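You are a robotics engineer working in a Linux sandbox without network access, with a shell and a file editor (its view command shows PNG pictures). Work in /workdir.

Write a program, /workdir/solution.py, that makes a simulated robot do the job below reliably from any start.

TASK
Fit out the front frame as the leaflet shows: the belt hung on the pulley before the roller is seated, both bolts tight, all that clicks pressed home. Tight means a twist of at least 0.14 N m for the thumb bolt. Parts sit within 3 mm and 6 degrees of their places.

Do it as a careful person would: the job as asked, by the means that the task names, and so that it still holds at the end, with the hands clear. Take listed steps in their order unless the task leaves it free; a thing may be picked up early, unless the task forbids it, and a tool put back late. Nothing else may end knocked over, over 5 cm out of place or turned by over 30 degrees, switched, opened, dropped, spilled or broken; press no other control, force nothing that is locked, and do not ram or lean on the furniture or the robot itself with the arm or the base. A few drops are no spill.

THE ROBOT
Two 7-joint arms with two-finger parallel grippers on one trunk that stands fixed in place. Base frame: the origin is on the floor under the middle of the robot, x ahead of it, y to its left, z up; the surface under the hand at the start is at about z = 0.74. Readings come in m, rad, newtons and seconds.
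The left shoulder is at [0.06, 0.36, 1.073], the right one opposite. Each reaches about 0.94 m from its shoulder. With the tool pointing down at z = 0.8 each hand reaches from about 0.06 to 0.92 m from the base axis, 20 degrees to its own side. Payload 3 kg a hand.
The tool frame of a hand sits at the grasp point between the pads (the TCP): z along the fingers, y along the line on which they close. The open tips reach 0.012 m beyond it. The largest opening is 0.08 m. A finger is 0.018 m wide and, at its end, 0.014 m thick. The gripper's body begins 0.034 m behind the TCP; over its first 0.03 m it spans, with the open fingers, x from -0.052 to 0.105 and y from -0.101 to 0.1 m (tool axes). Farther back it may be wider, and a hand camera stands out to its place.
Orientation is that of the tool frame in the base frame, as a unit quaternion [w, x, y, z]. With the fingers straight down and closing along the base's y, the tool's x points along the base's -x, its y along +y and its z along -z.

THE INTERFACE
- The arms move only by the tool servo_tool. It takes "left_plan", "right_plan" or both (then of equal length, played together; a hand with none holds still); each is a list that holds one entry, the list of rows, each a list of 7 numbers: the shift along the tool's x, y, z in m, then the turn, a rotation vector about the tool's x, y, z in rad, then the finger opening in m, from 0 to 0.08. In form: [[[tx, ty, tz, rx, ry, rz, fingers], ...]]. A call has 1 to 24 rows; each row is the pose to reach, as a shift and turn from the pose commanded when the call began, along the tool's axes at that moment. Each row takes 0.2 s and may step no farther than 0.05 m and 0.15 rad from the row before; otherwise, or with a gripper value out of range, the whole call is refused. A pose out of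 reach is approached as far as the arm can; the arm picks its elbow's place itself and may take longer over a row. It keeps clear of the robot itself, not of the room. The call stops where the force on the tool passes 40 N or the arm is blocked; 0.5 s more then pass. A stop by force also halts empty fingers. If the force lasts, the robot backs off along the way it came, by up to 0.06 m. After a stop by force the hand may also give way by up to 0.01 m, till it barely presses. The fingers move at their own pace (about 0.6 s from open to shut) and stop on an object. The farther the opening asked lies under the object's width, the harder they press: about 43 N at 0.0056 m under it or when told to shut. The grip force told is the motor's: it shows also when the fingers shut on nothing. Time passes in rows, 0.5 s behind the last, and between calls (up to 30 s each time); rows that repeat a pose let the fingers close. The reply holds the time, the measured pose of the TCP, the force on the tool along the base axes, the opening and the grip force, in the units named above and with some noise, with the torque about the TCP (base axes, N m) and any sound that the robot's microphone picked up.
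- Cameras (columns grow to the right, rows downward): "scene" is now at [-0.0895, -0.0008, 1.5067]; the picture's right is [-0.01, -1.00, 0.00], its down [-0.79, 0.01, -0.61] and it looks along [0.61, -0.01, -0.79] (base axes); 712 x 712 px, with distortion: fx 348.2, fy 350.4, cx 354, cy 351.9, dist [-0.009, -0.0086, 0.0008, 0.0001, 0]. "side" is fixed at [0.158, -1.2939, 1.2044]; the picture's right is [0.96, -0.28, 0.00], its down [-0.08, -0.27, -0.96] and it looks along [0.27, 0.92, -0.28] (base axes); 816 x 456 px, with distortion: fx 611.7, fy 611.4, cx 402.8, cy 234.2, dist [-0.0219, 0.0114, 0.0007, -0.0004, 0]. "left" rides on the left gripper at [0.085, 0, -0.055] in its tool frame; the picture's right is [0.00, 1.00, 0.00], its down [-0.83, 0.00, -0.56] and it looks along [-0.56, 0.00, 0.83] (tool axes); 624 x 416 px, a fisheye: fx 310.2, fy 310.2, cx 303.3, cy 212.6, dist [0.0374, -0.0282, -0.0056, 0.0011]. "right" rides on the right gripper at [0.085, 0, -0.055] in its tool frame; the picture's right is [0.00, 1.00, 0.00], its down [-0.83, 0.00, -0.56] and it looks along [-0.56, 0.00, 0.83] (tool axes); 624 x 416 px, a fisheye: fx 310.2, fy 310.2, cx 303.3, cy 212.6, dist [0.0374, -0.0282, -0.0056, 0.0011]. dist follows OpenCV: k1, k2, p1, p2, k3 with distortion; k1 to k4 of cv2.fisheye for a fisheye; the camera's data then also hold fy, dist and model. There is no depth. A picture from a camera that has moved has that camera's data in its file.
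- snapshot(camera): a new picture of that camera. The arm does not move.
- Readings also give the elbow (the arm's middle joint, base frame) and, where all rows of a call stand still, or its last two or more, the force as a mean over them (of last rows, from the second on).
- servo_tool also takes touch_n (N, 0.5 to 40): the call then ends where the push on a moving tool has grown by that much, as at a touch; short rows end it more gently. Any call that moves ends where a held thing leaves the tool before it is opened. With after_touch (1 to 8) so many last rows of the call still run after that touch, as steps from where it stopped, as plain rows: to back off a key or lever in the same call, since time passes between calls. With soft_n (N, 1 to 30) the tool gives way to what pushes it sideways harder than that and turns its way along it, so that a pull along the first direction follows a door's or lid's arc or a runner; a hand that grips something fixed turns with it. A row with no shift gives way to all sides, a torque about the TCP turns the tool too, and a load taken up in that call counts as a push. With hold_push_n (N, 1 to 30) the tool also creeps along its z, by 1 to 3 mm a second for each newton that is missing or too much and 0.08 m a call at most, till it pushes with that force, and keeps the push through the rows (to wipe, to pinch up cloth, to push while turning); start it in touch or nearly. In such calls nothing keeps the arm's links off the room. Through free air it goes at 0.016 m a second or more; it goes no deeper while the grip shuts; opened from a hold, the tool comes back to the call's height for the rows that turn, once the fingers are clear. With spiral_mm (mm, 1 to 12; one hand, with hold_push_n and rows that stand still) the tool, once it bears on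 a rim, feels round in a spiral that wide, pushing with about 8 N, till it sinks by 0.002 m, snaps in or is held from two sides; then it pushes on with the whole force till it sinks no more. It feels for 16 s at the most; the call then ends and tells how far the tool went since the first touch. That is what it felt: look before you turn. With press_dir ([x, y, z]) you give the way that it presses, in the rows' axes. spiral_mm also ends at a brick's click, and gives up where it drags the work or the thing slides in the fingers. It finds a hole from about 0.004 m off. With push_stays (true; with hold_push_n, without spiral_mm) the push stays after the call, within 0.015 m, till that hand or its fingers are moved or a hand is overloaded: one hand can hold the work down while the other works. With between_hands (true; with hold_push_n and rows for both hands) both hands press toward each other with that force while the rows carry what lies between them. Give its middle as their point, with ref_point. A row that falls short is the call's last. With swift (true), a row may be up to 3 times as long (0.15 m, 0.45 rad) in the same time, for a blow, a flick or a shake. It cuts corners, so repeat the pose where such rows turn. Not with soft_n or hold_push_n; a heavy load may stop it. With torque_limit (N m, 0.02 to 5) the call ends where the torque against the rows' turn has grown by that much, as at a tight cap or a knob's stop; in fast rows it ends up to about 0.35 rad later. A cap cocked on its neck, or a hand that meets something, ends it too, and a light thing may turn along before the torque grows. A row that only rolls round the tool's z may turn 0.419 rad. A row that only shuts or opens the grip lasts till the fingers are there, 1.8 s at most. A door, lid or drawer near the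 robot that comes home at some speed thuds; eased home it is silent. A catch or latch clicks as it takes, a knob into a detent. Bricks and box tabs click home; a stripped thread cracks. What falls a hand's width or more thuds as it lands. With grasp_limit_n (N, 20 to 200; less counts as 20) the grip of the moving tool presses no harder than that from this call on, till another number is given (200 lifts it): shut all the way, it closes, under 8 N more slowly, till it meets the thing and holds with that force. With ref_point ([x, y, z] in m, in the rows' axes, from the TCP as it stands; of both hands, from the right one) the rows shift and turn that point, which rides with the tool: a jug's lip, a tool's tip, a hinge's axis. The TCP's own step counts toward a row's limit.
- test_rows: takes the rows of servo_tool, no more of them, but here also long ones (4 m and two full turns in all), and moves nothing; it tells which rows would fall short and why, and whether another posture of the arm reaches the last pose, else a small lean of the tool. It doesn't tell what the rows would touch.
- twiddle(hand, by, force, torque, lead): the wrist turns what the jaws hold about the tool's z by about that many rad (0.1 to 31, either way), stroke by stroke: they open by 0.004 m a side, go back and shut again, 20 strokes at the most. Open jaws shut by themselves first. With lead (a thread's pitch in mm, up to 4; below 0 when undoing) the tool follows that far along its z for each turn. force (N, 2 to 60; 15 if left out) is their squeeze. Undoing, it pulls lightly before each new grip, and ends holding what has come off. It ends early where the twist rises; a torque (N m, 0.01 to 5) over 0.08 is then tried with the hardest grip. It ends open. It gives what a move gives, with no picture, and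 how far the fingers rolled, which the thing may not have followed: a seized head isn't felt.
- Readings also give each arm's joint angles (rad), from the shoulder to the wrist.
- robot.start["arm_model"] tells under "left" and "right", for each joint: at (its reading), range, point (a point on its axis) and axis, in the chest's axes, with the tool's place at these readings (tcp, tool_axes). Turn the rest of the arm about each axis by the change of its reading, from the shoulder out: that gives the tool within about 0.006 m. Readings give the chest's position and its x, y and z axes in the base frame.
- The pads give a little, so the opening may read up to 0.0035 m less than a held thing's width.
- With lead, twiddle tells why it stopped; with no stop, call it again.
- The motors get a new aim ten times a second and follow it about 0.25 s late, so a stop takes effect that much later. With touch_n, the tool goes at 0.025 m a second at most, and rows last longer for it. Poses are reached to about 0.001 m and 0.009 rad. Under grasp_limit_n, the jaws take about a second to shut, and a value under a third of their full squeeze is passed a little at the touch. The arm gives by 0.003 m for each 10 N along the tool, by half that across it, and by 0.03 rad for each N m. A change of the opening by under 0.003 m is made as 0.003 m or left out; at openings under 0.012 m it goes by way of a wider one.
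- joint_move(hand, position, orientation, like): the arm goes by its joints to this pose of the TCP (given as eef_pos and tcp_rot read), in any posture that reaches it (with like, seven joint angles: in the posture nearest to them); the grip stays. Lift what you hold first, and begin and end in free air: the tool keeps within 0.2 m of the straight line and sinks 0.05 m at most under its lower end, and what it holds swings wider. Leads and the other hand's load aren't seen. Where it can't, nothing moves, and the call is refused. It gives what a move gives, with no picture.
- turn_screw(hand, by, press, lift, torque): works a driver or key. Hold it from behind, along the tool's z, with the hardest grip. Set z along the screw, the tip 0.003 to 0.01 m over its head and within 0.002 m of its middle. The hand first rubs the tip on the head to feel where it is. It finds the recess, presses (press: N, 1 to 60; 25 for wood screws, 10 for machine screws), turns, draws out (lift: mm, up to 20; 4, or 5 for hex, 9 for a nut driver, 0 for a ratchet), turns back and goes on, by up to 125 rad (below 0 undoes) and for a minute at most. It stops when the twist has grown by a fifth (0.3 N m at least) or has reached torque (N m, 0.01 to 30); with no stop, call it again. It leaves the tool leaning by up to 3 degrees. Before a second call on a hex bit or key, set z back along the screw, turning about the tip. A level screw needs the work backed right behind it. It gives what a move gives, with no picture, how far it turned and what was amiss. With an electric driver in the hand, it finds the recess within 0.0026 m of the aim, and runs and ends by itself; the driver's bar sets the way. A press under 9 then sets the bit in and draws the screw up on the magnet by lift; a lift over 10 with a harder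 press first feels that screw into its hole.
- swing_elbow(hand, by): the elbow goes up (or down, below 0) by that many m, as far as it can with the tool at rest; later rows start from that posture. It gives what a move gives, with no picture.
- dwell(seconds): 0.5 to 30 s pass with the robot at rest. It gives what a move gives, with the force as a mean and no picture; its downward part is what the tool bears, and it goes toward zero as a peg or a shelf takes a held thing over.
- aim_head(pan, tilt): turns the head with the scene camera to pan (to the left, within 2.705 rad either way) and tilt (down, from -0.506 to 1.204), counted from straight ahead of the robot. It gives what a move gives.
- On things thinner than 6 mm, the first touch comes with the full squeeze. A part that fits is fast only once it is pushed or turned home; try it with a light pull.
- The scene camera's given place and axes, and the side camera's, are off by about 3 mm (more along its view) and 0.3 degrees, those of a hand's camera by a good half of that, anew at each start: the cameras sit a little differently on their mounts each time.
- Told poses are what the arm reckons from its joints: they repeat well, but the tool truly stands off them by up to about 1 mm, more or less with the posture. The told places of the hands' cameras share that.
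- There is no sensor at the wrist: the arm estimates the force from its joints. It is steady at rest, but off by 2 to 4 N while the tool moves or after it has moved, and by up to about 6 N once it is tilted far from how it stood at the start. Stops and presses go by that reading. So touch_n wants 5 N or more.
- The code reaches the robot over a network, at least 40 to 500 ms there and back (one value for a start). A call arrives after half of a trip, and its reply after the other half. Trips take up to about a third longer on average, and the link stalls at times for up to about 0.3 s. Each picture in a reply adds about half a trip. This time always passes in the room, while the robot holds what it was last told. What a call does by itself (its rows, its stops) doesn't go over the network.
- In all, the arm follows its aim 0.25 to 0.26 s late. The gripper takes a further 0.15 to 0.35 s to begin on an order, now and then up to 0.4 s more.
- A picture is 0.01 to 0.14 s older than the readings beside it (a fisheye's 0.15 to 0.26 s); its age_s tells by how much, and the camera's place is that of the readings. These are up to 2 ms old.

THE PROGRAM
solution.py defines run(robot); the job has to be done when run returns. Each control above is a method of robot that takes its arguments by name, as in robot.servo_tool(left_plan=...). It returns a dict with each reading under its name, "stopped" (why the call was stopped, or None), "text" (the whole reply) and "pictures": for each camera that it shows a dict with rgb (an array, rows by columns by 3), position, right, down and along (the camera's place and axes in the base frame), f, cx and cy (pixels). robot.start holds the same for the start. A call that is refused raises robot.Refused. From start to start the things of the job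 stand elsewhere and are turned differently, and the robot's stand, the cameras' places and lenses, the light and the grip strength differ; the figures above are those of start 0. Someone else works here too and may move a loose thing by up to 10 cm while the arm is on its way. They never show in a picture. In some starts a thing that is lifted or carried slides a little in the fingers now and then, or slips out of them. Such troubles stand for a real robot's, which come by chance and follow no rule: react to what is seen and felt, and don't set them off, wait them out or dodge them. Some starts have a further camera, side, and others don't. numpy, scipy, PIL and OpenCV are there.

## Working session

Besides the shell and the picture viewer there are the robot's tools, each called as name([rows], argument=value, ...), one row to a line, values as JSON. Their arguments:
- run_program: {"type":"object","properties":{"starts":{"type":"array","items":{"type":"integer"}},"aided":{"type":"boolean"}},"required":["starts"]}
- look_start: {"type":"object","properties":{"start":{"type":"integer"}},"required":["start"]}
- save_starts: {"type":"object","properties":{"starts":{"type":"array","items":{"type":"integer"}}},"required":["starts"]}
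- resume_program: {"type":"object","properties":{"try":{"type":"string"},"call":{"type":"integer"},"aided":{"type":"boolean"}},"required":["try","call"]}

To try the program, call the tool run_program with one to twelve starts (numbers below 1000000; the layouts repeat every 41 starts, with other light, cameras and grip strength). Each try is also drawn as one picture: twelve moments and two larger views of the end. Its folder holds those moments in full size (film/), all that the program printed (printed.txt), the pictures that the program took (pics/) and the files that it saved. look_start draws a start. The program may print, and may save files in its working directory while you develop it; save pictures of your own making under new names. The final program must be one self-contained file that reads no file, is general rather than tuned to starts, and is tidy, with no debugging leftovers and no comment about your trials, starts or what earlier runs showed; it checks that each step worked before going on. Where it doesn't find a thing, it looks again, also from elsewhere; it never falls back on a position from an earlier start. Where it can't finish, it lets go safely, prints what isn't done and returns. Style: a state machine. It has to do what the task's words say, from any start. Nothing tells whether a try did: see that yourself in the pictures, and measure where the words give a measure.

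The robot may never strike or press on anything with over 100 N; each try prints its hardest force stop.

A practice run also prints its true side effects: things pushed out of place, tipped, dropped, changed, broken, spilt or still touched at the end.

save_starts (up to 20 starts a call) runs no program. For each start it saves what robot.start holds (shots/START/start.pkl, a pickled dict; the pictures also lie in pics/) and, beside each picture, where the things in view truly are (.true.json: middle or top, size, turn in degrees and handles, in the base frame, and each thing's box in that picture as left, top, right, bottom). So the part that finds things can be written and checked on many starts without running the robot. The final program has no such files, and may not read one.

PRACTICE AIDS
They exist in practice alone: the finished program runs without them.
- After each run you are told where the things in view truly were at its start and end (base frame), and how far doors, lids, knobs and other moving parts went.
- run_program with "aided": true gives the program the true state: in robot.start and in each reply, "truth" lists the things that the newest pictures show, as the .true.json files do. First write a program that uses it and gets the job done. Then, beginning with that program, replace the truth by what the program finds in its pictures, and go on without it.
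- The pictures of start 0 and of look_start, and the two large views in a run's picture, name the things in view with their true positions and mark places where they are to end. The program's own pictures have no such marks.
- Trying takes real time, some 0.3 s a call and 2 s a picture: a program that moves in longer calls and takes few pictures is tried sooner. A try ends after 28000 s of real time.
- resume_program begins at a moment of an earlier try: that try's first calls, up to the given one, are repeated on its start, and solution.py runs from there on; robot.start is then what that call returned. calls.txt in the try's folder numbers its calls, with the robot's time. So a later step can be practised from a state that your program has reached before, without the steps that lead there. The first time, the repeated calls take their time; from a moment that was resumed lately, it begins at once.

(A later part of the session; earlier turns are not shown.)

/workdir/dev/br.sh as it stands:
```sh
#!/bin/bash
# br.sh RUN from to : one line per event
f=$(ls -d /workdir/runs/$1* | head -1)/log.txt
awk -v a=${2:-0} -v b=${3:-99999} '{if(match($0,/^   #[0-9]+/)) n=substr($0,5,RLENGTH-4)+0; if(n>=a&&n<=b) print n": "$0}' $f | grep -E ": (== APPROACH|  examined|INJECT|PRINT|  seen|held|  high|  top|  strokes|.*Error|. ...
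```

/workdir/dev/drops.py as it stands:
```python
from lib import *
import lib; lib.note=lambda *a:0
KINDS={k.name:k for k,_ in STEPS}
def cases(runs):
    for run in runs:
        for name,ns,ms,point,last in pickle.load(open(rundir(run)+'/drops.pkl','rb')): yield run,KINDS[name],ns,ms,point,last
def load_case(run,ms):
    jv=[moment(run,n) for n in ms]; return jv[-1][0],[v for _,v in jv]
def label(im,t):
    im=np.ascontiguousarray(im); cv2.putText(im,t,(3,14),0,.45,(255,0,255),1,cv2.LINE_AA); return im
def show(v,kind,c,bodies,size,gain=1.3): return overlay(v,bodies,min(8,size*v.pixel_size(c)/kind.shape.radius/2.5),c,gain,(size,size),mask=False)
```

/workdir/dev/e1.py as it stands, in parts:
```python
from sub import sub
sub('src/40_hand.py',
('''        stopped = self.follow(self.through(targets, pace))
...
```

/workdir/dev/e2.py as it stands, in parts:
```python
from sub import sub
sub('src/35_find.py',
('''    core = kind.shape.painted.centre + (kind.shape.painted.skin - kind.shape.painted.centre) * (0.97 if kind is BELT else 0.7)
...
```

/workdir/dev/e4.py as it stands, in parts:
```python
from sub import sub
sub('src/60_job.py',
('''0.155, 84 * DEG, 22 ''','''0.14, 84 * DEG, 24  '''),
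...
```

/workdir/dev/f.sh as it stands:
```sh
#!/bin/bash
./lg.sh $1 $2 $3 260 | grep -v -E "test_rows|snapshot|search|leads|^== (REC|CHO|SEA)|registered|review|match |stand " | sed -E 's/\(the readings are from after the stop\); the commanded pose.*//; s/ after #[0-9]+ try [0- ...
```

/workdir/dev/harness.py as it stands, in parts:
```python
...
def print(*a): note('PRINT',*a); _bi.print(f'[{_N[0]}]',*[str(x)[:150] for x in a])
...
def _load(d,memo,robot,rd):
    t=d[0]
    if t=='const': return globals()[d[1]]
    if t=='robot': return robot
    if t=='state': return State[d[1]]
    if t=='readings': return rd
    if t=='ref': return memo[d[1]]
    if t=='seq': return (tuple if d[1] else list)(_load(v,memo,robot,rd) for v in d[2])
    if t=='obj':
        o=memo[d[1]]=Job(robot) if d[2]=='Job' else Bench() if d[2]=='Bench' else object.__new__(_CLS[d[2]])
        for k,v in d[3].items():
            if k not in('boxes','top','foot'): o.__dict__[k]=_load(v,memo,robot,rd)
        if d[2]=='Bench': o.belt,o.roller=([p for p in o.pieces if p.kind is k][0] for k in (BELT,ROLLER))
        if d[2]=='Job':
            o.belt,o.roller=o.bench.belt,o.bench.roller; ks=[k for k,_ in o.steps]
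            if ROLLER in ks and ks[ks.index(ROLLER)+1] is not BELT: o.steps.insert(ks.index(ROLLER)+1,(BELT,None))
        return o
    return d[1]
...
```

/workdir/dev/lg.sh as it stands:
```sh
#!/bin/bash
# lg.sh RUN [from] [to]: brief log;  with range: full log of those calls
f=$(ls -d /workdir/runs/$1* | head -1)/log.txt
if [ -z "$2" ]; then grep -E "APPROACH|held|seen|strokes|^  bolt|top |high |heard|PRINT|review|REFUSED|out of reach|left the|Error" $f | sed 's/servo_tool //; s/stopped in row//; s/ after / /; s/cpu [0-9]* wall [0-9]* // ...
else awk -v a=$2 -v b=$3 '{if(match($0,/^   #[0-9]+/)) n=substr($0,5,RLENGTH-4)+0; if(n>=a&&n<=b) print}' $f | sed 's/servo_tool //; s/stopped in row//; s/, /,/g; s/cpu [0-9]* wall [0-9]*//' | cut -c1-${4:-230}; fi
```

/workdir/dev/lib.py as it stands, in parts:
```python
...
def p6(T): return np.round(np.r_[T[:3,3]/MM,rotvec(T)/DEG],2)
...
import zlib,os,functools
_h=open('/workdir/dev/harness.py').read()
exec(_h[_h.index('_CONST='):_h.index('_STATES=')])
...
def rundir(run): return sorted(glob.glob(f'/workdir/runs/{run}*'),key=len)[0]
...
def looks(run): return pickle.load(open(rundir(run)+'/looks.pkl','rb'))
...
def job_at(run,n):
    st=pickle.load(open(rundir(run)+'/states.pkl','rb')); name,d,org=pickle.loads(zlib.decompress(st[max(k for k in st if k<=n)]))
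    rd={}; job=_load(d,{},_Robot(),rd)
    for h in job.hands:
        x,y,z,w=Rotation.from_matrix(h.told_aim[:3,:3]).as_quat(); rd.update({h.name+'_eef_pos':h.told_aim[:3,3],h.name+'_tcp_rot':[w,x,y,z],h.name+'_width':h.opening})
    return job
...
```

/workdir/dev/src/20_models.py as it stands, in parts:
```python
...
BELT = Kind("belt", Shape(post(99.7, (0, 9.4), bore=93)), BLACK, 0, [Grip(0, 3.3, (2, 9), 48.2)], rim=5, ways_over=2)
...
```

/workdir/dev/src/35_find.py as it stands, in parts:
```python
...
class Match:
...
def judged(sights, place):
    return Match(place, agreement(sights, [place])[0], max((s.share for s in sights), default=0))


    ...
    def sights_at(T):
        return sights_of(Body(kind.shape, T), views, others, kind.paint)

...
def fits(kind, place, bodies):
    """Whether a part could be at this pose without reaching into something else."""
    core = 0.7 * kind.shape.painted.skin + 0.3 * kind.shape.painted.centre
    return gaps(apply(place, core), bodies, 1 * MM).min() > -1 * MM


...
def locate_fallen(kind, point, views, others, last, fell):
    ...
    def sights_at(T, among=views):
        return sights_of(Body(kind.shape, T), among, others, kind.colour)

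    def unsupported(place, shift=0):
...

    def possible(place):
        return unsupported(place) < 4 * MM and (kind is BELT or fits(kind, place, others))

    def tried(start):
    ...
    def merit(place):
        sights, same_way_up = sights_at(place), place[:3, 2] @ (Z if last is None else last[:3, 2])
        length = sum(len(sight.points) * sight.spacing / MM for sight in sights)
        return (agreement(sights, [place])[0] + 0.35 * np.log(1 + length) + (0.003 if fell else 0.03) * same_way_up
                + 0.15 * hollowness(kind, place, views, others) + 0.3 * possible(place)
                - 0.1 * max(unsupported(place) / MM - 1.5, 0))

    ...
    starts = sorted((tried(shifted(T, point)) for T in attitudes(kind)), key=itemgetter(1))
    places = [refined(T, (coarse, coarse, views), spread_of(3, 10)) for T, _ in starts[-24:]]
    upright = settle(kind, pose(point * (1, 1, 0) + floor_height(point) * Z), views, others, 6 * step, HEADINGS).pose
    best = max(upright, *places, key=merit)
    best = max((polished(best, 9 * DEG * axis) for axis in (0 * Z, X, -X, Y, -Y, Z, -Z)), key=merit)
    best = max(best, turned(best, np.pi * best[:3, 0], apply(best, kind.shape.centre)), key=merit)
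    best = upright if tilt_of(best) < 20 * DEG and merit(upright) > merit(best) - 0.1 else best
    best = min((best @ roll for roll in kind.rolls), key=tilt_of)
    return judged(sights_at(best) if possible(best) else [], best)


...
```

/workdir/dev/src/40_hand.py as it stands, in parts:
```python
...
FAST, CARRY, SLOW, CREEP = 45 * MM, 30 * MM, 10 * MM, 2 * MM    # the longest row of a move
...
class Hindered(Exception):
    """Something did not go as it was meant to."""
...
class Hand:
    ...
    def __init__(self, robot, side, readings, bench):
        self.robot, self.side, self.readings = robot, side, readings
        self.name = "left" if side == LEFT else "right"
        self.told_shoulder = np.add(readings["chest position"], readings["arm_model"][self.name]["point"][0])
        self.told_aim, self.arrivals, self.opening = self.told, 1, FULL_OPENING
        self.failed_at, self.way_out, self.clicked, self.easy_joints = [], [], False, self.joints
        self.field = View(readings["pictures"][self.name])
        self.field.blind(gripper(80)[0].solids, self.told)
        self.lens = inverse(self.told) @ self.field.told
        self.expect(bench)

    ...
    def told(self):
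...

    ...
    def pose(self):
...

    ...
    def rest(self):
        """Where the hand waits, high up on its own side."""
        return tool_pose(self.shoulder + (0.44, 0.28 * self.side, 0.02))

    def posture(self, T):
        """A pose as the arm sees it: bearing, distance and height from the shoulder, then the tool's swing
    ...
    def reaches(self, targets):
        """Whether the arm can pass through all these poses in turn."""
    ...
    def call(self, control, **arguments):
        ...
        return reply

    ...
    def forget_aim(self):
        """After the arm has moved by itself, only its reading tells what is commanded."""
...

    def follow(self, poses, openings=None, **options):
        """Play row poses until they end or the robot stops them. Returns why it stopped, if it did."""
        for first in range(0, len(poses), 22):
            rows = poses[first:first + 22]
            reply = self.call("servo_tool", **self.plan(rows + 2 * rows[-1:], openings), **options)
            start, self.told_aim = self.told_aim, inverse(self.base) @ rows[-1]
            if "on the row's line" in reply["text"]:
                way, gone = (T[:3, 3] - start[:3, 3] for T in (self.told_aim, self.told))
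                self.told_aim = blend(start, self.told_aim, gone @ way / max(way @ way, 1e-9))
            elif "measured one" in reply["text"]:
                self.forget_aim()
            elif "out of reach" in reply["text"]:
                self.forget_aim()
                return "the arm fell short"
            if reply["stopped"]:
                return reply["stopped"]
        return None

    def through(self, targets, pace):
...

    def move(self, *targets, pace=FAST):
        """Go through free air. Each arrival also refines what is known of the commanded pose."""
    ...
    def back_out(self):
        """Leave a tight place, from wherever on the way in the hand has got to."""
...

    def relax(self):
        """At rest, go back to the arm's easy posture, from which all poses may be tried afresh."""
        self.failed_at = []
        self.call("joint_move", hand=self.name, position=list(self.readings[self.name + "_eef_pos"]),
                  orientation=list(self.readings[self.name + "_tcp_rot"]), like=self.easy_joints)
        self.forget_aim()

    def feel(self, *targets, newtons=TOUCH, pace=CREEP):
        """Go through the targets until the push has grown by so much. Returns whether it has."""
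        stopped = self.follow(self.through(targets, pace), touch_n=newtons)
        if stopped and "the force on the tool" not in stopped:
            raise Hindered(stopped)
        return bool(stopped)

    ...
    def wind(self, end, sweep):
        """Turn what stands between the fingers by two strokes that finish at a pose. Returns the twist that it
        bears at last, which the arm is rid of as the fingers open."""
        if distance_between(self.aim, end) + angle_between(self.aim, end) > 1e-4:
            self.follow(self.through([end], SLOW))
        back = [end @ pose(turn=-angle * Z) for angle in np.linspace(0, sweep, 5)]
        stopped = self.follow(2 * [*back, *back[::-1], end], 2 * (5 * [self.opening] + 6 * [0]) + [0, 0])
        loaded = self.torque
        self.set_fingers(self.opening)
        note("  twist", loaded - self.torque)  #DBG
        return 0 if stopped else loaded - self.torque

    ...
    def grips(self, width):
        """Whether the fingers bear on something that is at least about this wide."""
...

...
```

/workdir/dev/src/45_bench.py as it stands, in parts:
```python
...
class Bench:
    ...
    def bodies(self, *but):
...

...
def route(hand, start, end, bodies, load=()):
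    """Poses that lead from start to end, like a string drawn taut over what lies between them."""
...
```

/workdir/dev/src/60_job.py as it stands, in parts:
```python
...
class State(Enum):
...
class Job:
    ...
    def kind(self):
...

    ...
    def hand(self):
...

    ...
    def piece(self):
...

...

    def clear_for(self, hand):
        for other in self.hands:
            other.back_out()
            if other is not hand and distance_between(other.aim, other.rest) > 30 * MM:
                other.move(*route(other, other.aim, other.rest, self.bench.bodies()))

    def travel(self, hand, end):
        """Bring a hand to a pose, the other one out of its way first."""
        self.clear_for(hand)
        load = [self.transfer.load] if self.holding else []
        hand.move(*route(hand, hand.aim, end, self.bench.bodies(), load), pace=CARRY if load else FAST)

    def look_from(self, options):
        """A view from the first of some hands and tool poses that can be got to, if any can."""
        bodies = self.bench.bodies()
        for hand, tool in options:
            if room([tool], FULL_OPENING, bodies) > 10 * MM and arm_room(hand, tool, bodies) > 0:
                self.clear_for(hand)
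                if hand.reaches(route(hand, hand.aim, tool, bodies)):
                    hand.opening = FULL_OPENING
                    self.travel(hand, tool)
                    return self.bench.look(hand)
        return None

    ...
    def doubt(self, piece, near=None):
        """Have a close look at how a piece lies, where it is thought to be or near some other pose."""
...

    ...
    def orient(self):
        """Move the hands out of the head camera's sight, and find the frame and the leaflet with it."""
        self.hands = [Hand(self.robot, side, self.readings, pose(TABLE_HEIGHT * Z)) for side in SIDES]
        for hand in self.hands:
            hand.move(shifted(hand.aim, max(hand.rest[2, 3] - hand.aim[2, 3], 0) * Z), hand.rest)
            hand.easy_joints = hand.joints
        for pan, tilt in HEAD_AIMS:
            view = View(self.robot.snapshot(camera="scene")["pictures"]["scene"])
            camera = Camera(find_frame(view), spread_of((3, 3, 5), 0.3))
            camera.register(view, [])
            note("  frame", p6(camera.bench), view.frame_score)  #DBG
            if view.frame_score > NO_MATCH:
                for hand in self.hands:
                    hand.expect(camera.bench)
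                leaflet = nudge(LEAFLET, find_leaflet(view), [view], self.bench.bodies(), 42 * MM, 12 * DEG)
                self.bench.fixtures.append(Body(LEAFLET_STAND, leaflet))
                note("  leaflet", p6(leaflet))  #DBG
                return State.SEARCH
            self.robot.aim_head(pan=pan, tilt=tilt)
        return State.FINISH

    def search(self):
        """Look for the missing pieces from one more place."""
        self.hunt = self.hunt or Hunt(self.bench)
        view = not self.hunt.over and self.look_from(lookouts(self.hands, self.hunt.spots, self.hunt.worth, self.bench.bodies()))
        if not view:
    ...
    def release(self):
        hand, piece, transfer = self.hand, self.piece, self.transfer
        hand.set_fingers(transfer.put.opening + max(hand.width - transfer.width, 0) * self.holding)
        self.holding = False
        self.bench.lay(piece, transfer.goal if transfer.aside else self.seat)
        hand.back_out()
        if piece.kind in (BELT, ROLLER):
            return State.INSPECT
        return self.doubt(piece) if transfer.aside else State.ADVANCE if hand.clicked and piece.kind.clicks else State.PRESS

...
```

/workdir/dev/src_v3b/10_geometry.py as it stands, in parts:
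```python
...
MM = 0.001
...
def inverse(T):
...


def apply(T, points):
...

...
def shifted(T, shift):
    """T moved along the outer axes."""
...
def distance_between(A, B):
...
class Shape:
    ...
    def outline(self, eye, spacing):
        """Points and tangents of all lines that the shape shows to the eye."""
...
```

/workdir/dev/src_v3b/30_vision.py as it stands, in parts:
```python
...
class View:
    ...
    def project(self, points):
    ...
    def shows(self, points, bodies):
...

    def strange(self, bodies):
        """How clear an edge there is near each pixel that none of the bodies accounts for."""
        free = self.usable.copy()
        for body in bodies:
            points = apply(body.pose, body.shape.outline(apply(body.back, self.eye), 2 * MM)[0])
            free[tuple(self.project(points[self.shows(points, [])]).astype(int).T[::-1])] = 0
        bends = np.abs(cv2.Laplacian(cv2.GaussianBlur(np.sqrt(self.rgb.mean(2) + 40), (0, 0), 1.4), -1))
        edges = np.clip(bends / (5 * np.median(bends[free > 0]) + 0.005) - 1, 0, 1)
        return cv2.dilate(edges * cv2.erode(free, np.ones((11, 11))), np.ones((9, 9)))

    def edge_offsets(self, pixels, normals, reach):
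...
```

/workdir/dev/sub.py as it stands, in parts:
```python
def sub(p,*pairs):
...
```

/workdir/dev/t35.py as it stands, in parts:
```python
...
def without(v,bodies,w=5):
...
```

```bash
cd /workdir/dev; cat > t36.py <<'EOF'
from drops import *
for run in sorted(os.path.basename(d) for p in sys.argv[1:] for d in glob.glob(f'/workdir/runs/{p}*')):
    n=0
    for l in open(rundir(run)+'/log.txt'):
        if l.startswith('== THREAD'):
            n=int(l.split('#')[1].split()[0]); vp,name,rd,d,state,org=pickle.loads(zlib.decompress(looks(run)[n]))
            job=job_at(run,n); h=job.hands[1]
            print(run,n,name,np.array(rd[name+'_joint angles']),'elbow',np.array(rd[name+'_elbow']),'tcp',np.array(rd[name+'_eef_pos']),'bench',p6(inverse(h.base))[[0,1,5]])
print([np.round(r,2).tolist() for r in rd['arm_model']['right']['range']] if 'arm_model' in rd else '')
EOF
OMP_NUM_THREADS=1 python t36.py 029 032; grep -h -o "out of reach.*" /workdir/runs/0{21,29,31,32}*/log.txt | grep -o "(row [0-9]*: [^;]*" | cut -d: -f2 | sort | uniq -c
```

```text
029_start15 355 right [-1.71 -0.4   1.76  2.83  1.5   1.19 -3.02] elbow [ 0.16 -0.23  1.36] tcp [ 0.36 -0.27  0.82] bench [500.63 -14.71   0.02]
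029_start17 305 right [-0.97  0.1   0.97  2.85  1.27  0.75 -2.94] elbow [ 0.16 -0.39  1.38] tcp [ 0.35 -0.27  0.82] bench [499.39 -13.82  -0.01]
029_start19 431 right [-0.3   0.06  0.3   2.85  1.31  0.81 -2.97] elbow [ 0.16 -0.36  1.38] tcp [ 0.35 -0.27  0.82] bench [499.48 -13.66   0.05]
029_start20 341 right [-1.67 -0.46  1.73  2.84  1.53  1.25 -3.02] elbow [ 0.16 -0.22  1.35] tcp [ 0.35 -0.27  0.82] bench [499.58 -15.27  -0.04]
029_start27 275 right [-0.58  0.42  0.69  2.44  1.03  0.62 -2.63] elbow [ 0.25 -0.42  1.34] tcp [ 0.51 -0.22  0.82] bench [650.37  35.2   -0.  ]
029_start32 312 right [-0.58  0.49  0.57  2.29  0.87  0.72 -2.55] elbow [ 0.26 -0.44  1.32] tcp [ 0.56 -0.27  0.82] bench [699.84 -14.56  -0.02]
032_start22 367 right [-1.72  0.89  1.18  2.95 -0.49  0.31 -1.77] elbow [ 0.09 -0.63  1.25] tcp [ 0.35 -0.27  0.83] bench [499.52 -13.7    0.05]
032_start23 295 right [-2.13 -0.11  2.15  2.85  1.36  0.9  -2.99] elbow [ 0.16 -0.33  1.38] tcp [ 0.36 -0.27  0.82] bench [499.26 -15.3    0.03]
032_start24 340 right [-0.32  0.06  0.33  2.85  1.3   0.8  -2.96] elbow [ 0.16 -0.37  1.38] tcp [ 0.36 -0.27  0.82] bench [500.12 -14.77   0.04]
032_start25 339 right [ 0.63  0.07 -0.63  2.85  1.34  0.86 -2.98] elbow [ 0.16 -0.35  1.38] tcp [ 0.35 -0.27  0.82] bench [499.29 -15.93  -0.06]
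032_start26 357 right [-1.72 -0.32  1.77  2.84  1.47  1.12 -3.02] elbow [ 0.16 -0.26  1.37] tcp [ 0.35 -0.27  0.83] bench [499.31 -15.07  -0.02]
032_start28 393 right [-0.69  0.07  0.68  2.85  1.28  0.79 -2.95] elbow [ 0.16 -0.37  1.38] tcp [ 0.35 -0.27  0.82] bench [499.56 -15.73  -0.  ]
[[-2.86, 2.86], [-1.73, 1.73], [-2.86, 2.86], [0.1, 3.04], [-2.86, 2.86], [-0.58, 3.12], [-3.65, 2.08]]
      1  joint 3, 4 at its end (1 is at the shoulder)
      1  joint 6 at its end (1 is at the shoulder)
     11  the arm would meet the robot's body
```

```bash
cd /workdir/dev; cat > e5.py <<'EOF'
from sub import sub
sub('src/40_hand.py',
('''        self.failed_at, self.way_out, self.clicked, self.easy_joints = [], [], False, self.joints
''','''        self.failed_at, self.way_out, self.clicked, self.cramped = [], [], False, False
        self.easy_joints = self.joints
'''),
('''                self.forget_aim()
                return "the arm fell short"
''','''                self.forget_aim()
                self.cramped = True
                return "the arm fell short"
'''),
('''        """At rest, go back to the arm's easy posture, from which all poses may be tried afresh."""
        self.failed_at = []
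        self.call("joint_move", hand=self.name, position=list(self.readings[self.name + "_eef_pos"]),
                  orientation=list(self.readings[self.name + "_tcp_rot"]), like=self.easy_joints)
        self.forget_aim()
''','''        """Rise high above everything, and go from there by the joints to the arm's easy posture."""
        high = shifted(self.rest, 80 * MM * Z)
        self.back_out()
        if self.follow(self.through([shifted(self.aim, (high - self.aim)[2, 3] * Z)], CARRY)) and self.pose[2, 3] < 0.3:
            self.call("swing_elbow", hand=self.name, by=0.15)
            raise Hindered("the arm cannot rise")
        told, self.cramped = inverse(self.base) @ high, False
        self.call("joint_move", hand=self.name, position=told[:3, 3].tolist(), like=self.easy_joints,
                  orientation=np.roll(Rotation.from_matrix(told[:3, :3]).as_quat(), 1).tolist())
        self.forget_aim()
'''))
sub('src/60_job.py',
('''        for hand in self.hands:
            hand.relax()
        return self.doubt(piece)
''','''        for hand in self.hands:
            hand.failed_at = []
            hand.relax()
        return self.doubt(piece)
'''),
('''            return State.FINISH
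        if self.holding and hand.grips(transfer.width):
''','''            return State.FINISH
        for arm in self.hands:
            if arm.cramped and not (self.holding and self.piece is self.roller):
                arm.relax()
        if self.holding and hand.grips(transfer.width):
'''))
sub('src/30_vision.py',
('''    def strange(self, bodies):
        """How clear an edge there is near each pixel that none of the bodies accounts for."""
        free = self.usable.copy()
        for body in bodies:
            points = apply(body.pose, body.shape.outline(apply(body.back, self.eye), 2 * MM)[0])
            free[tuple(self.project(points[self.shows(points, [])]).astype(int).T[::-1])] = 0
        bends = np.abs(cv2.Laplacian(cv2.GaussianBlur(np.sqrt(self.rgb.mean(2) + 40), (0, 0), 1.4), -1))
        edges = np.clip(bends / (5 * np.median(bends[free > 0]) + 0.005) - 1, 0, 1)
        return cv2.dilate(edges * cv2.erode(free, np.ones((11, 11))), np.ones((9, 9)))
''','''    def without(self, bodies, spacing, width):
        """The same view, blind in strips so many pixels wide along the lines that these bodies account for."""
        rest, free = copy(self), self.usable.copy()
        for body in bodies:
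            points = apply(body.pose, body.shape.outline(apply(body.back, self.eye), spacing)[0])
            free[tuple(self.project(points[self.shows(points, [])]).astype(int).T[::-1])] = 0
        rest.usable, rest.grain = cv2.erode(free, np.ones((width, width))), self.grain
        return rest

    def strange(self, bodies):
        """How clear an edge there is near each pixel that none of the bodies accounts for."""
        bends = np.abs(cv2.Laplacian(cv2.GaussianBlur(np.sqrt(self.rgb.mean(2) + 40), (0, 0), 1.4), -1))
        edges = np.clip(bends / (5 * np.median(bends[self.usable > 0]) + 0.005) - 1, 0, 1)
        return cv2.dilate(edges * self.without(bodies, 2 * MM, 11).usable, np.ones((9, 9)))
'''))
sub('src/35_find.py',
('''    def possible(place):
        return unsupported(place) < 4 * MM and (kind is BELT or fits(kind, place, others))
''','''    def squeezed(place):
        return kind is not BELT and not fits(kind, place, others)
'''),
(''' + 0.3 * possible(place)
''',''' - 0.15 * squeezed(place)
'''),
('''    return judged(sights_at(best) if possible(best) else [], best)
''','''    own = judged(sights_at(best, [view.without(others, 1 * MM, 5) for view in views]), best)
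    return replace(judged(sights_at(best), best), score=own.score - 0.3 * squeezed(best) - (unsupported(best) > 4 * MM))
'''))
sub('harness.py',("        if d[2]=='Bench':","        if d[2]=='Hand': o.__dict__.setdefault('cramped',False)\n        if d[2]=='Bench':"))
EOF
python e5.py; sed -i 's/|  strokes|/|  seated|/; s/(seen|held|high|top|strokes)/(seen|held|high|top|seated)/' br.sh
grep -h -B1 "passed 40\|passes 40\|over 40" /workdir/runs/032_start2[24]/log.txt | cut -c1-200 | head; ./f.sh 032_start23 84 100 150; ./br.sh 032_start24 130 215 200
```

```text
#84 left r15 p=[166,344.7,88.3] F=[-1,2,0] w=79.6 g=0 
TRUE motor pad [168,345,9] yaw -123 tilt 0
TRUE motor pad [48,-40,43] yaw -126 tilt 0
seen [-0.2,0,0.1,0,0,0] 1.64 1
== GRASP motor pad 
#86 left r20 tn8 p=[166.6,344.5,18.5] F=[-2,1,-1] w=35.9 g=0 
#87 left r6 p=[166.6,344.5,18.6] F=[-2,1,-1] w=20.7 g=0 
PRINT motor pad,grasp: the fingers closed to 21 mm
#88 left r6 p=[166.6,344.5,18.6] F=[-2,1,-1] w=35.9 g=0 
#89 left r11 p=[166.1,344.9,88.3] F=[-2,2,0] w=35.9 g=0 
#91 left r7 p=[129.6,388.8,195.3] F=[-2,1,1] w=80 g=0 
== EXAMINE motor pad 
#94 left r9 p=[267.8,363.9,79.3] F=[-3,3,0] w=80 g=0 
TRUE motor pad [258,372,9] yaw -134 tilt 0
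TRUE motor pad [48,-40,43] yaw -126 tilt 0
#97 left r23 p=[268.5,373,79.3] F=[-2,1,0] w=80 g=0 
TRUE motor pad [258,372,9] yaw -134 tilt 0
TRUE motor pad [48,-40,43] yaw -126 tilt 0
#100 left r24 p=[258.7,366.4,79.7] F=[-3,2,-1] w=80 g=0 


132: > cord grommet try 1 | right cost 1.07 [-141.4,277.6,0] hold [0.5,0,26.9,0,10,0] open 30.00 way 2  seen [0.3,-0.1,0,0,0,-0.3] 1.49 1.00; held 0.30 [-0.5,0,0] 2.15 [-2.2,-4,0.7] 2.15 [-2.2,-4,0.7]
141: PRINT cord grommet,carry: it has slid too far in the fingers held 1.53 [0,0.1,0] 1.59 [-0.9,0.8,-0.4] 1.61 [-1.8,2.1,-3.7];
158: examined cord grommet [ 292. -362. 11.] tilt 0.02 1.77 1.00
159: > cord grommet try 3 | right cost 1.45 [291.6,-362.3,0.2] hold [0.5,0,26.9,0,10,0] open 30.00 way 2  seen [-0.4,-0.3,0,0,0,0.1] 1.64 1.00; held 2.12 [-0.6,0.1,0.7] 2.15 [-1.4,0.9,0.7] 2.15 [-1.4,
174: PRINT cord grommet,lower: it does not sink into its seat held 1.13 [0.4,0.1,-1.3] 1.38 [-3.3,4,-0.3] 1.47 [-2,2.9,-5.2];
192: examined cord grommet [ 292. -362. 11.] tilt 0.01 1.72 1.00
193: > cord grommet try 5 | right cost 1.47 [292,-362.2,0.2] hold [0.5,0,26.9,0,10,0] open 30.00 way 2  seen [-0.4,-0.4,0,0,0,0.3] 1.61 1.00; held 1.86 [-0.4,0.3,-1.2] 2.09 [-1.8,0.9,0.7] 2.09 [-1.8,0
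```

```bash
cd /workdir/dev; ./br.sh 032_start26 150 260 220; ./f.sh 032_start28 97 125 150;  ./br.sh 032_start28 155 230 200; for r in 22 23 24 25 26 28; do grep -E "twist|== TIGHTEN" /workdir/runs/032_start$r/log.txt | awk '/twist/{printf "%d ",$2*100;next}{printf "| "}END{print ""}'; done; grep -h "stopped" /workdir/runs/032_start24/log.txt | grep -v TOUCH | cut -c1-260
```

```text
152: > breaker try 1 | left cost 1.59 [-181.2,-272,-0.1] hold [1,0,23.4,0,20,0] open 28.00 way 2  seen [0.2,-0.4,0,0,0,0] 1.46 1.00; held 1.40 [-0.2,0,-0.5] 1.36 [-4,2.9,0.3] 1.36 [-4,2.9,0.3]; high 6.96;
168: > cord grommet try 1 | right cost 0.08 [-187,0,73] hold [0,-22,3,0,0,90] open 54.00 way 2 aside seen [0,0.3,0,0,0,0] 1.59 1.00; seen [0,0.2,0,0,0,0] 1.63 1.00;
185: > cord grommet try 2 | right cost 19.68 [-164.4,188.9,0] hold [-1.8,0,29,0,-15,0] open 58.97 way 4 aside seen [0.4,0.3,0,0,0,-0.2] 1.43 1.00;
190: PRINT cord grommet,grasp: the fingers closed to 0 mm
210: examined cord grommet [-169. 191. 11.] tilt 0.02 1.51 1.00
213: > cord grommet try 5 | right cost 9.73 [-169.1,191.5,-0.2] hold [1.6,0,19.7,0,10,0] open 53.39 way 2 aside seen [0.3,0.2,0,0,0,-0.3] 1.34 0.70; held 1.78 [0.4,0.1,0.2] 1.76 [0.4,0.1,0.2] 1.76 [0.4,0.1,0.2];
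237: examined cord grommet [ 274. -309. 11.] tilt 0.04 1.76 1.00
238: > cord grommet try 6 | right cost 1.13 [274.2,-309.3,0.6] hold [-0.5,0,26.9,0,-10,0] open 30.00 way 2  seen [0.1,0.1,0,0,0,0.7] 1.39 1.00; held 2.08 [-0.3,0.1,0.7] 2.09 [-1.1,0.9,0.4] 2.09 [-1.1,0.9,0.4]; high 12.11
260: > switch try 1 | left cost 5.43 [-175.8,269.8,0] hold [0,0.5,22.4,-7.9,7.9,89.8] open 30.00 way 2 

#97 left r4 p=[46.4,-109.5,70.7] F=[0,0,0] w=22.3 g=4 
#98 left r16 tn8 p=[46.8,-109.8,50.8] F=[1,0,2] w=22.3 g=4  14: TOUCH
high -0.79
#99 left r23 tn27 p=[47.1,-110.1,50.9] F=[0,2,5] w=22.1 g=4  8: LIMIT at 40 N 
high -0.69
== RELEASE motor pad 
#100 left r6 p=[47,-110.2,49] F=[0,0,1] w=31.3 g=0 
#101 left r9 p=[46.9,-110.4,99.8] F=[-2,-2,-1] w=31.3 g=1 
== PRESS motor pad 
#102 left r4 p=[48.2,-109.9,81.1] F=[-1,-1,2] w=25.5 g=26 
#103 left r17 tn8 p=[47.7,-110.8,58] F=[-1,-2,0] w=29.4 g=30  16: TOUCH
top -5.84
#104 left r23 tn27 p=[48.3,-110.9,47.2] F=[-1,-1,0] w=30.4 g=29  19: TOUCH
top -16.64
#105 left r9 p=[47.7,-110.3,103.8] F=[0,2,0] w=30.4 g=30 
PRINT motor pad: not home
== EXAMINE motor pad 
#107 left r7 p=[58.1,-120.8,113.7] F=[-1,-2,1] w=80 g=0 
TRUE motor pad [63,-123,43] yaw -91 tilt 0
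TRUE motor pad [48,-40,43] yaw -73 tilt 0
#110 left r24 p=[58.5,-118.8,113.4] F=[1,-1,1] w=80 g=0 
#111 left r6 p=[58.3,-117.6,113.4] F=[1,-1,1] w=80 g=0 
TRUE motor pad [63,-123,43] yaw -91 tilt 0
TRUE motor pad [48,-40,43] yaw -73 tilt 0
#114 left r15 p=[57.2,-101.5,114] F=[0,-1,0] w=80 g=0 
TRUE motor pad [63,-123,43] yaw -91 tilt 0
TRUE motor pad [48,-40,43] yaw -73 tilt 0
seated [3.7,-3.8,2,0,-0,0] 0.42 1 or 1.43
examined motor pad [62.7,-123.7,34.3,0,0,-0] centre [  63. -124.   43.] tilt 0.02 1.43 0.94
== APPROACH motor pad  | left cost 1.21 piece [62.7,-123.7,34.3,0,0,-0] hold [0.5,0,20.9,0,10,0] open 36 way 2 
#117 left r10 p=[62.3,-124.1,125.3] F=[1,-1,0] w=80 g=0 
TRUE motor pad [63,-123,43] yaw -91 tilt 0
TRUE motor pad [48,-40,43] yaw -73 tilt 0
seen [-0,-0.1,-0,-0,-0,-0] 1.26 0.69
== GRASP motor pad 
#119 left r20 tn8 p=[62.4,-124.1,55.2] F=[-1,0,0] w=36.1 g=0 
#120 left r6 p=[62.5,-124,55.3] F=[-1,0,0] w=21.9 g=5 
== CARRY motor pad 
#121 left r6 p=[62.2,-124.6,80.6] F=[-1,0,-1] w=21.9 g=5 
#122 left r10 p=[47.9,-110.6,80.6] F=[0,-1,0] w=21.9 g=5 
TRUE motor pad [49,-109,69] yaw -77 tilt 1
TRUE motor pad [48,-40,43] yaw -73 tilt 0
held 1.38 [-0.1,0,-0.1] 1.38 [-3.2,1.9,-0.4] 1.38 [-3.2,1.9,-0.4]
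== LOWER motor pad 
#124 left r4 p=[48.3,-111.4,74] F=[-1,-1,0] w=21.9 g=5 
#125 left r15 tn8 p=[47.7,-111.3,54.5] F=[0,-1,0] w=21.9 g=5  14: TOUCH
high -0.36

 seen [0,-0.2,0,0,0,0] 1.52 1.00;
161: > breaker try 2 | left cost 23.16 [-113.5,-166.4,-0.1] hold [1,0,27.3,0,15,0] open 80.00 way 2 aside seen [0.6,-0.6,0,0,0,0] 1.54 1.00;
166: PRINT breaker,grasp: the fingers closed to 8 mm
186: examined breaker [ -93. -153. 12.] tilt 0.01 1.51 1.00
188: > breaker try 5 | left cost 12.14 [-93.4,-152.8,-0.2] hold [5.4,0,16,0,-10,0] open 77.04 way 2 aside seen [-1.1,0,0,0,0,0] 1.63 1.00; held 1.62 [-1.5,-0.3,-0.3] 1.53 [-2.1,-0.1,0.5] 1.64 [-1.6,-1
212: examined breaker [-87. -57. 12.] tilt 0.00 1.53 1.00
213: > breaker try 6 | left cost 0.21 [-87.1,-57.2,-0.3] hold [0,0,21,0,0,0] open 28.00 way 2  seen [1.1,0.4,0,0,0,0] 1.64 1.00; held 1.36 [0.1,0,-0.6] 1.36 [0.1,0,-0.7] 1.39 [1.6,-1.1,-4.1]; high 1.1
228: > cord grommet try 1 | right cost 2.00 [-128.8,305,0.1] hold [0.5,0,26.9,0,10,0] open 30.00 way 2 

| -3 0 1 1 -3 20 11 1 6 -2 1 -5 5 26 8 5 2 10 6 0 9 19 3 0 | 13 8 9 20 1 3 14 2 4 11 11 5 8 3 8 27 0 19 12 13 10 11 9 12 | 13 1 18 -3 10 14 8 4 7 12 13 12 6 4 4 12 22 11 15 | 0 2 2 0 1 4 3 -5 -1 2 0 2 15 23 15 22 
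| -9 10 -2 -2 4 -3 -1 -2 1 0 4 -2 6 4 1 13 12 17 11 12 11 15 10 15 | 18 25 16 | -10 -2 0 -3 1 -1 -2 -5 -2 -3 -2 7 9 17 6 20 15 
| 0 -1 2 0 1 0 0 -1 -1 -1 2 0 15 18 15 21 | 0 -2 -4 1 8 -4 1 -1 -2 0 -3 -2 20 5 14 14 10 13 1 1 11 9 17 4 | 11 17 17 18 
| 2 -1 0 -1 0 -3 -2 -2 0 1 -2 -3 33 23 12 | 9 -10 0 -1 -4 6 0 5 0 -2 3 5 12 9 13 17 15 16 
| -5 10 -1 4 4 15 -1 -3 -11 4 -1 6 20 25 20 | 1 -1 -4 -1 -3 -1 -2 1 -1 1 -3 -3 4 18 16 8 13 20 
| -1 -1 -2 -3 -3 -3 0 -2 -2 -3 1 2 8 23 25 | 1 0 1 1 1 -2 0 -2 0 -2 9 1 21 15 19 19 
   #57 servo_tool left rows=8 hold_push_n=12 spiral_mm=4 t=151 p=[43.3, 30.1, 60.2] F=[-2, 0, 1] w=24.3 g=29 the left tool went since the first touch: [0.0015, 0.0, -0.0108] | stopped in row 8 (left hand): it sank and bears again, or is held from two sides; th
   #113 servo_tool left rows=8 hold_push_n=12 spiral_mm=4 t=296 p=[17.0, -166.7, 69.4] F=[-2, 1, 0] w=11.5 g=29 the left tool went since the first touch: [0.0006, 0.0001, -0.0155] | stopped in row 8 (left hand): it sank and bears again, or is held from two sid
   #170 servo_tool right rows=8 hold_push_n=12 spiral_mm=4 t=450 p=[98.8, -0.0, 94.9] F=[0, -1, 1] w=16.5 g=29 the right tool went since the first touch: [-0.0013, -0.0001, -0.0011] | stopped in row 8 (right hand): it sank and bears again, or is held from two 
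   #204 servo_tool right rows=8 hold_push_n=12 spiral_mm=4 t=551 p=[101.4, -1.0, 84.3] F=[-1, 0, 0] w=16.5 g=29 the right tool went since the first touch: [0.0016, -0.0008, -0.0124] | stopped in row 8 (right hand): it sank and bears again, or is held from two 
   #265 servo_tool right rows=8 hold_push_n=12 spiral_mm=4 t=734 p=[99.5, 118.8, 95.6] F=[0, 0, 3] w=17.1 g=29 the right tool went since the first touch: [-0.0004, 0.0001, -0.0045] | stopped in row 8 (right hand): it sank and bears again, or is held from two s
   #529 servo_tool left rows=23 touch_n=27 t=1604 p=[99.8, 197.7, 85.4] F=[-2, 0, -1] w=27.5 g=8 stopped in row 6 (left hand): the force on the tool passed its limit at 40 N (the readings are from after the stop); the commanded pose is now the measured one
   #548 servo_tool left rows=23 touch_n=27 t=1657 p=[-101.7, 210.0, 84.9] F=[-2, 2, -1] w=25.4 g=8 stopped in row 6 (left hand): the force on the tool passed its limit at 40 N (the readings are from after the stop); the commanded pose is now the measured one
   #604 servo_tool right rows=23 touch_n=27 t=1800 p=[-100.7, -208.1, 82.9] F=[0, 1, 2] w=25.4 g=7 stopped in row 7 (right hand): the force on the tool passed its limit at 40 N (the readings are from after the stop); the commanded pose is now the measured one
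```

```bash
cd /workdir/dev; cat > e6.py <<'EOF'
from sub import sub
sub('src/40_hand.py',
('''        """Turn what stands between the fingers by two strokes that finish at a pose. Returns the twist that it
        bears at last, which the arm is rid of as the fingers open."""''',
'''        """Turn what stands between the fingers by two strokes that finish at a pose, the second one gently.
        Returns the twist that it bears at last, which the arm is rid of as the fingers open."""'''),
('''        back = [end @ pose(turn=-angle * Z) for angle in np.linspace(0, sweep, 5)]
        stopped = self.follow(2 * [*back, *back[::-1], end], 2 * (5 * [self.opening] + 6 * [0]) + [0, 0])
''','''        back, forth, gently = [0.25, 0.5, 0.75, 1], [1, 0.75, 0.5, 0.25, 0], [1, 0.73, 0.46, 0.26, 0.14, 0.07, 0.03, 0]
        poses = [end @ pose(turn=-share * sweep * Z) for share in back + forth + [0] + back + gently]
        stopped = self.follow(poses, 4 * [self.opening] + 5 * [0] + 5 * [self.opening] + 10 * [0])
'''))
sub('src/60_job.py',
('''transfer.put.opening + max(hand.width - transfer.width, 0) * self.holding)''','''transfer.put.opening + max(hand.width - transfer.width, 3 * MM * piece.kind.soft))'''))
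EOF
python e6.py; python build.py resume=032_start22:371 stop=bumper
```

```text
2517 lines
```

resume_program(try="032_start22", call=371, aided=true)

```text
start 22: the program ran to its end; ended at 1047 s after 42 calls; force stops 1, the hardest at 40 N; side effects: none; picture: runs/033_start22/film.png
truly, at the start (base frame, m): drive roller middle [0.313, -0.015, 0.813], turned -90.0 degrees; ribbed belt middle [0.346, -0.372, 0.744], turned -93.0 degrees; frame wheel middle [0.44, 0.39, 0.769], turned -90.0 degrees; motor pad middle [0.734, 0.28, 0.749], turned -114.0 degrees; frame wheel middle [0.44, -0.42, 0.769], turned -90.0 degrees; motor pad middle [0.707, -0.367, 0.749], turned -129.0 degrees; finned power module middle [0.299, 0.373, 0.755], turned -82.0 degrees; capacitor middle [0.365, 0.401, 0.758], turned -81.0 degrees; cord grommet middle [0.379, 0.245, 0.751], turned 0.0 degrees; wheel hood middle [0.469, 0.312, 0.754], turned -109.0 degrees; deck cushion middle [0.642, 0.221, 0.747], turned -64.0 degrees; corner bumper middle [0.663, 0.29, 0.75], turned -119.0 degrees; thumb bolt middle [0.525, 0.39, 0.763], turned -90.0 degrees; wheel hood middle [0.475, -0.302, 0.754], turned -86.0 degrees; deck cushion middle [0.543, -0.293, 0.747], turned -60.0 degrees; corner bumper middle [0.643, -0.321, 0.75], turned -66.0 degrees
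truly, at the end (base frame, m): drive roller middle [0.313, -0.015, 0.813], turned -90.0 degrees; ribbed belt middle [0.313, -0.181, 0.799], turned 1.0 degrees; frame wheel middle [0.539, 0.227, 0.785], turned -90.0 degrees; motor pad middle [0.548, -0.124, 0.783], turned -100.0 degrees; frame wheel middle [0.541, -0.256, 0.785], turned -90.0 degrees; motor pad middle [0.548, -0.055, 0.783], turned -130.0 degrees; finned power module middle [0.542, 0.116, 0.789], turned -90.0 degrees; capacitor middle [0.542, 0.016, 0.792], turned 174.0 degrees; cord grommet middle [0.6, -0.015, 0.809], turned -89.0 degrees; wheel hood middle [0.54, 0.226, 0.804], turned -90.0 degrees; deck cushion middle [0.642, 0.221, 0.747], turned -64.0 degrees; corner bumper middle [0.663, 0.29, 0.75], turned -119.0 degrees; thumb bolt middle [0.525, 0.39, 0.763], turned -90.0 degrees; wheel hood middle [0.54, -0.256, 0.804], turned -90.0 degrees; deck cushion middle [0.543, -0.293, 0.747], turned -60.0 degrees; corner bumper middle [0.643, -0.321, 0.75], turned -66.0 degrees
[372] belt, inspect: the arm fell short
[374] belt, recover: the arm cannot rise
[376] belt, recover: the arm cannot rise
[378] belt, recover: the arm cannot rise
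[380] belt, recover: the arm cannot rise
[382] belt, recover: the arm cannot rise
[384] belt, recover: the arm cannot rise
[386] belt, recover: the arm cannot rise
[388] belt, recover: the arm cannot rise
[390] belt, recover: the arm cannot rise
[392] belt, recover: the arm cannot rise
[394] belt, recover: the arm cannot rise
[396] belt, recover: the arm cannot rise
[398] belt, recover: the arm cannot rise
[400] belt, recover: the arm cannot rise
[402] belt, recover: the arm cannot rise
[404] belt, recover: the arm cannot rise
[406] belt, recover: the arm cannot rise
[408] belt, recover: the arm cannot rise
[410] belt, recover: the arm cannot rise
[412] belt, recover: the arm cannot rise
[412] Not done: thumb bolt, thumb bolt, bumper, cushion, bumper, cushion, belt, roller
calls 413 clock 1046.7 wall 29 cpu 2
```

```bash
cd /workdir/dev; head -16 /workdir/runs/033_start22/log.txt | cut -c1-330; ls /workdir/runs/033_start22/film | head -20
```

```text
== INSPECT belt after #371 try 2 cpu 1 wall 0
   #372 servo_tool right rows=11 t=1001 p=[-137.7, -219.7, 130.3] F=[1, -1, 1] w=79.7 g=0 right hand out of reach, approached as far as the arm can: row 2 (row 2: the arm would meet the robot's body; short by 0.004 m and 0.052 rad)
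PRINT belt, inspect: the arm fell short
== RECOVER belt after #372 try 2 cpu 1 wall 2
   #373 servo_tool right rows=15 t=1002 p=[-137.7, -219.5, 132.2] F=[0, 0, 1] w=79.7 g=0 right hand out of reach, approached as far as the arm can: row 1 (row 1: the arm would meet the robot's body; short by 0.008 m and 0.0 rad)
   #374 swing_elbow right by=0.15 t=1003 p=[-137.7, -219.6, 132.1] F=[0, -1, 1] w=79.7 g=0 right hand out of reach, approached as far as the arm can: row 1
PRINT belt, recover: the arm cannot rise
== RECOVER belt after #374 try 3 cpu 1 wall 3
   #375 servo_tool right rows=14 t=1004 p=[-137.7, -219.6, 132.1] F=[0, -1, 1] w=79.7 g=0 right hand out of reach, approached as far as the arm can: row 1 (row 1: the arm would meet the robot's body; short by 0.01 m and 0.0 rad)
   #376 swing_elbow right by=0.15 t=1005 p=[-137.7, -219.6, 132.1] F=[0, -1, 1] w=79.7 g=0 right hand out of reach, approached as far as the arm can: row 1
PRINT belt, recover: the arm cannot rise
== RECOVER belt after #376 try 4 cpu 1 wall 4
   #377 servo_tool right rows=14 t=1006 p=[-137.7, -219.6, 132.1] F=[0, -1, 1] w=79.7 g=0 right hand out of reach, approached as far as the arm can: row 1 (row 1: the arm would meet the robot's body; short by 0.01 m and 0.0 rad)
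   #378 swing_elbow right by=0.15 t=1007 p=[-137.7, -219.6, 132.1] F=[0, -1, 1] w=79.7 g=0 right hand out of reach, approached as far as the arm can: row 1
PRINT belt, recover: the arm cannot rise
== RECOVER belt after #378 try 5 cpu 1 wall 6
00_0s.png
01_52s.png
02_80s.png
03_122s.png
04_189s.png
05_237s.png
06_333s.png
07_419s.png
08_579s.png
09_805s.png
10_897s.png
11_1047s.png
```

View /workdir/runs/033_start22/film.png

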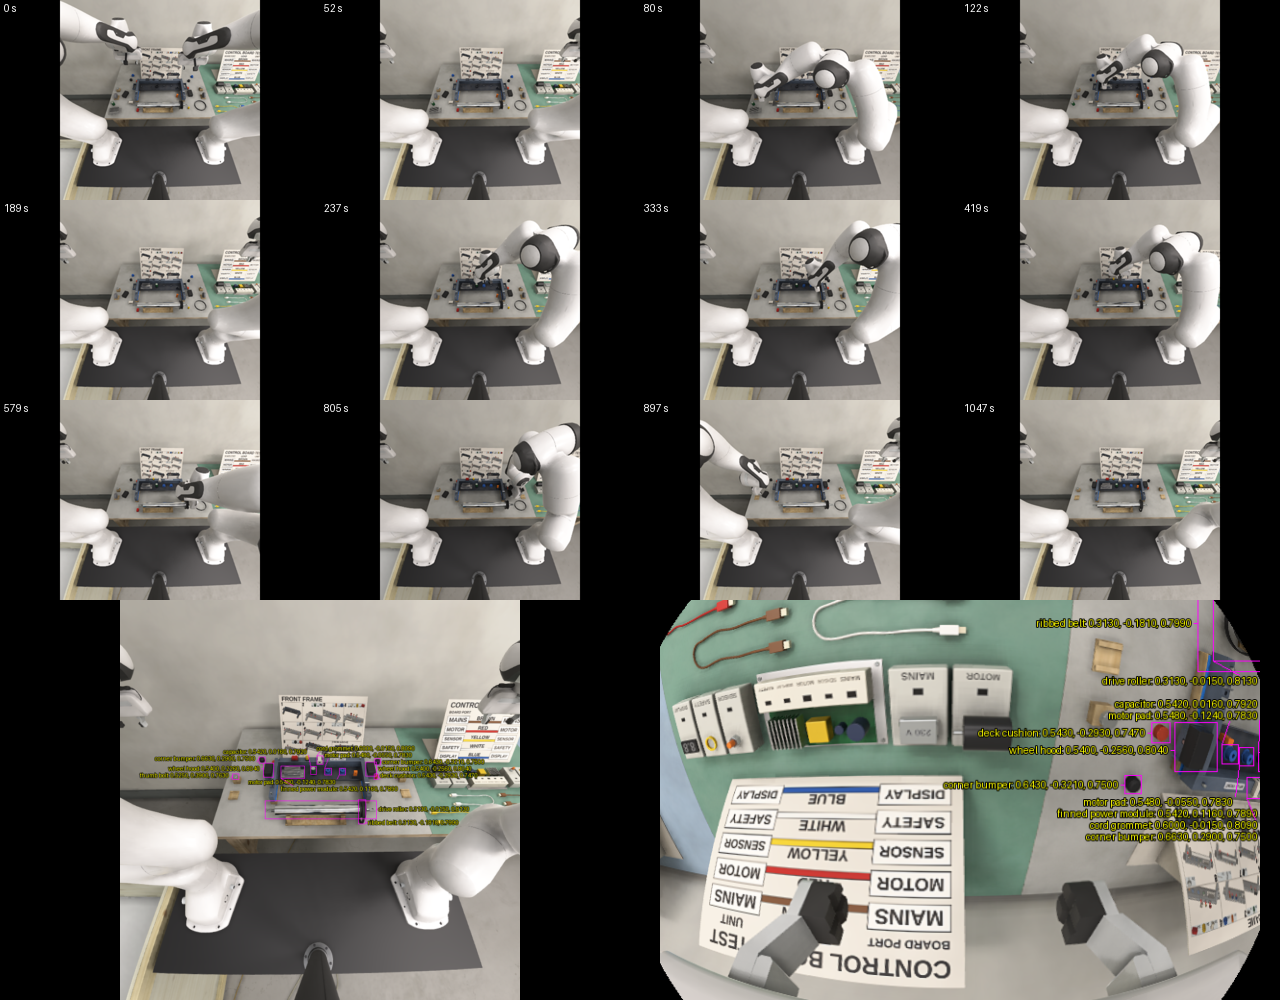

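```bash
cd /workdir/dev; cat > e7.py <<'EOF'
from sub import sub
import re
s=open('src/40_hand.py').read()
a=s.index('    def relax(self):'); b=s.index('    def feel(self')
s=s[:a]+'''    def retire(self, way):
        """Follow a way to rest, or else at least rise as high, and there go back to the arm's easy posture."""
        try:
            self.move(*way)
        except Hindered:
            self.move(shifted(self.aim, (self.rest - self.aim)[2, 3] * Z))
        told, self.cramped = inverse(self.base) @ self.rest, False
        if np.abs(np.subtract(self.joints, self.easy_joints)).max() > 0.4:
            self.call("joint_move", hand=self.name, position=told[:3, 3].tolist(), like=self.easy_joints,
                      orientation=np.roll(Rotation.from_matrix(told[:3, :3]).as_quat(), 1).tolist())
            self.forget_aim()

'''+s[b:]
open('src/40_hand.py','w').write(s)
sub('src/40_hand.py',('(0.44, 0.28 * self.side, 0.02)','(0.44, 0.28 * self.side, 0.07)'))
sub('src/60_job.py',
('''            hand.failed_at = []
            hand.relax()
''','''            hand.failed_at = []
'''),
('''        for arm in self.hands:
            if arm.cramped and not (self.holding and self.piece is self.roller):
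                arm.relax()
''',''),
('''    def clear_for(self, hand):
        for other in self.hands:
            other.back_out()
            if other is not hand and distance_between(other.aim, other.rest) > 30 * MM:
                other.move(*route(other, other.aim, other.rest, self.bench.bodies()))
''','''    def way_to(self, hand, end):
        return route(hand, hand.aim, end, self.bench.bodies(), [self.transfer.load] if self.holding and hand is self.hand else [])

    def clear_for(self, hand):
        """Get both hands into free air, and all but this one to rest. A cramped arm goes there as well."""
        for other in self.hands:
            other.back_out()
            if other.cramped or other is not hand and distance_between(other.aim, other.rest) > 30 * MM:
                other.retire(self.way_to(other, other.rest))
'''),
('''        load = [self.transfer.load] if self.holding else []
        hand.move(*route(hand, hand.aim, end, self.bench.bodies(), load), pace=CARRY if load else FAST)
''','''        hand.move(*self.way_to(hand, end), pace=CARRY if self.holding else FAST)
'''),
('''hand.reaches(route(hand, hand.aim, tool, bodies))''','''hand.reaches(self.way_to(hand, tool))'''))
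EOF
python e7.py; python build.py resume=032_start22:371 stop=bumper
```

```text
2516 lines
```

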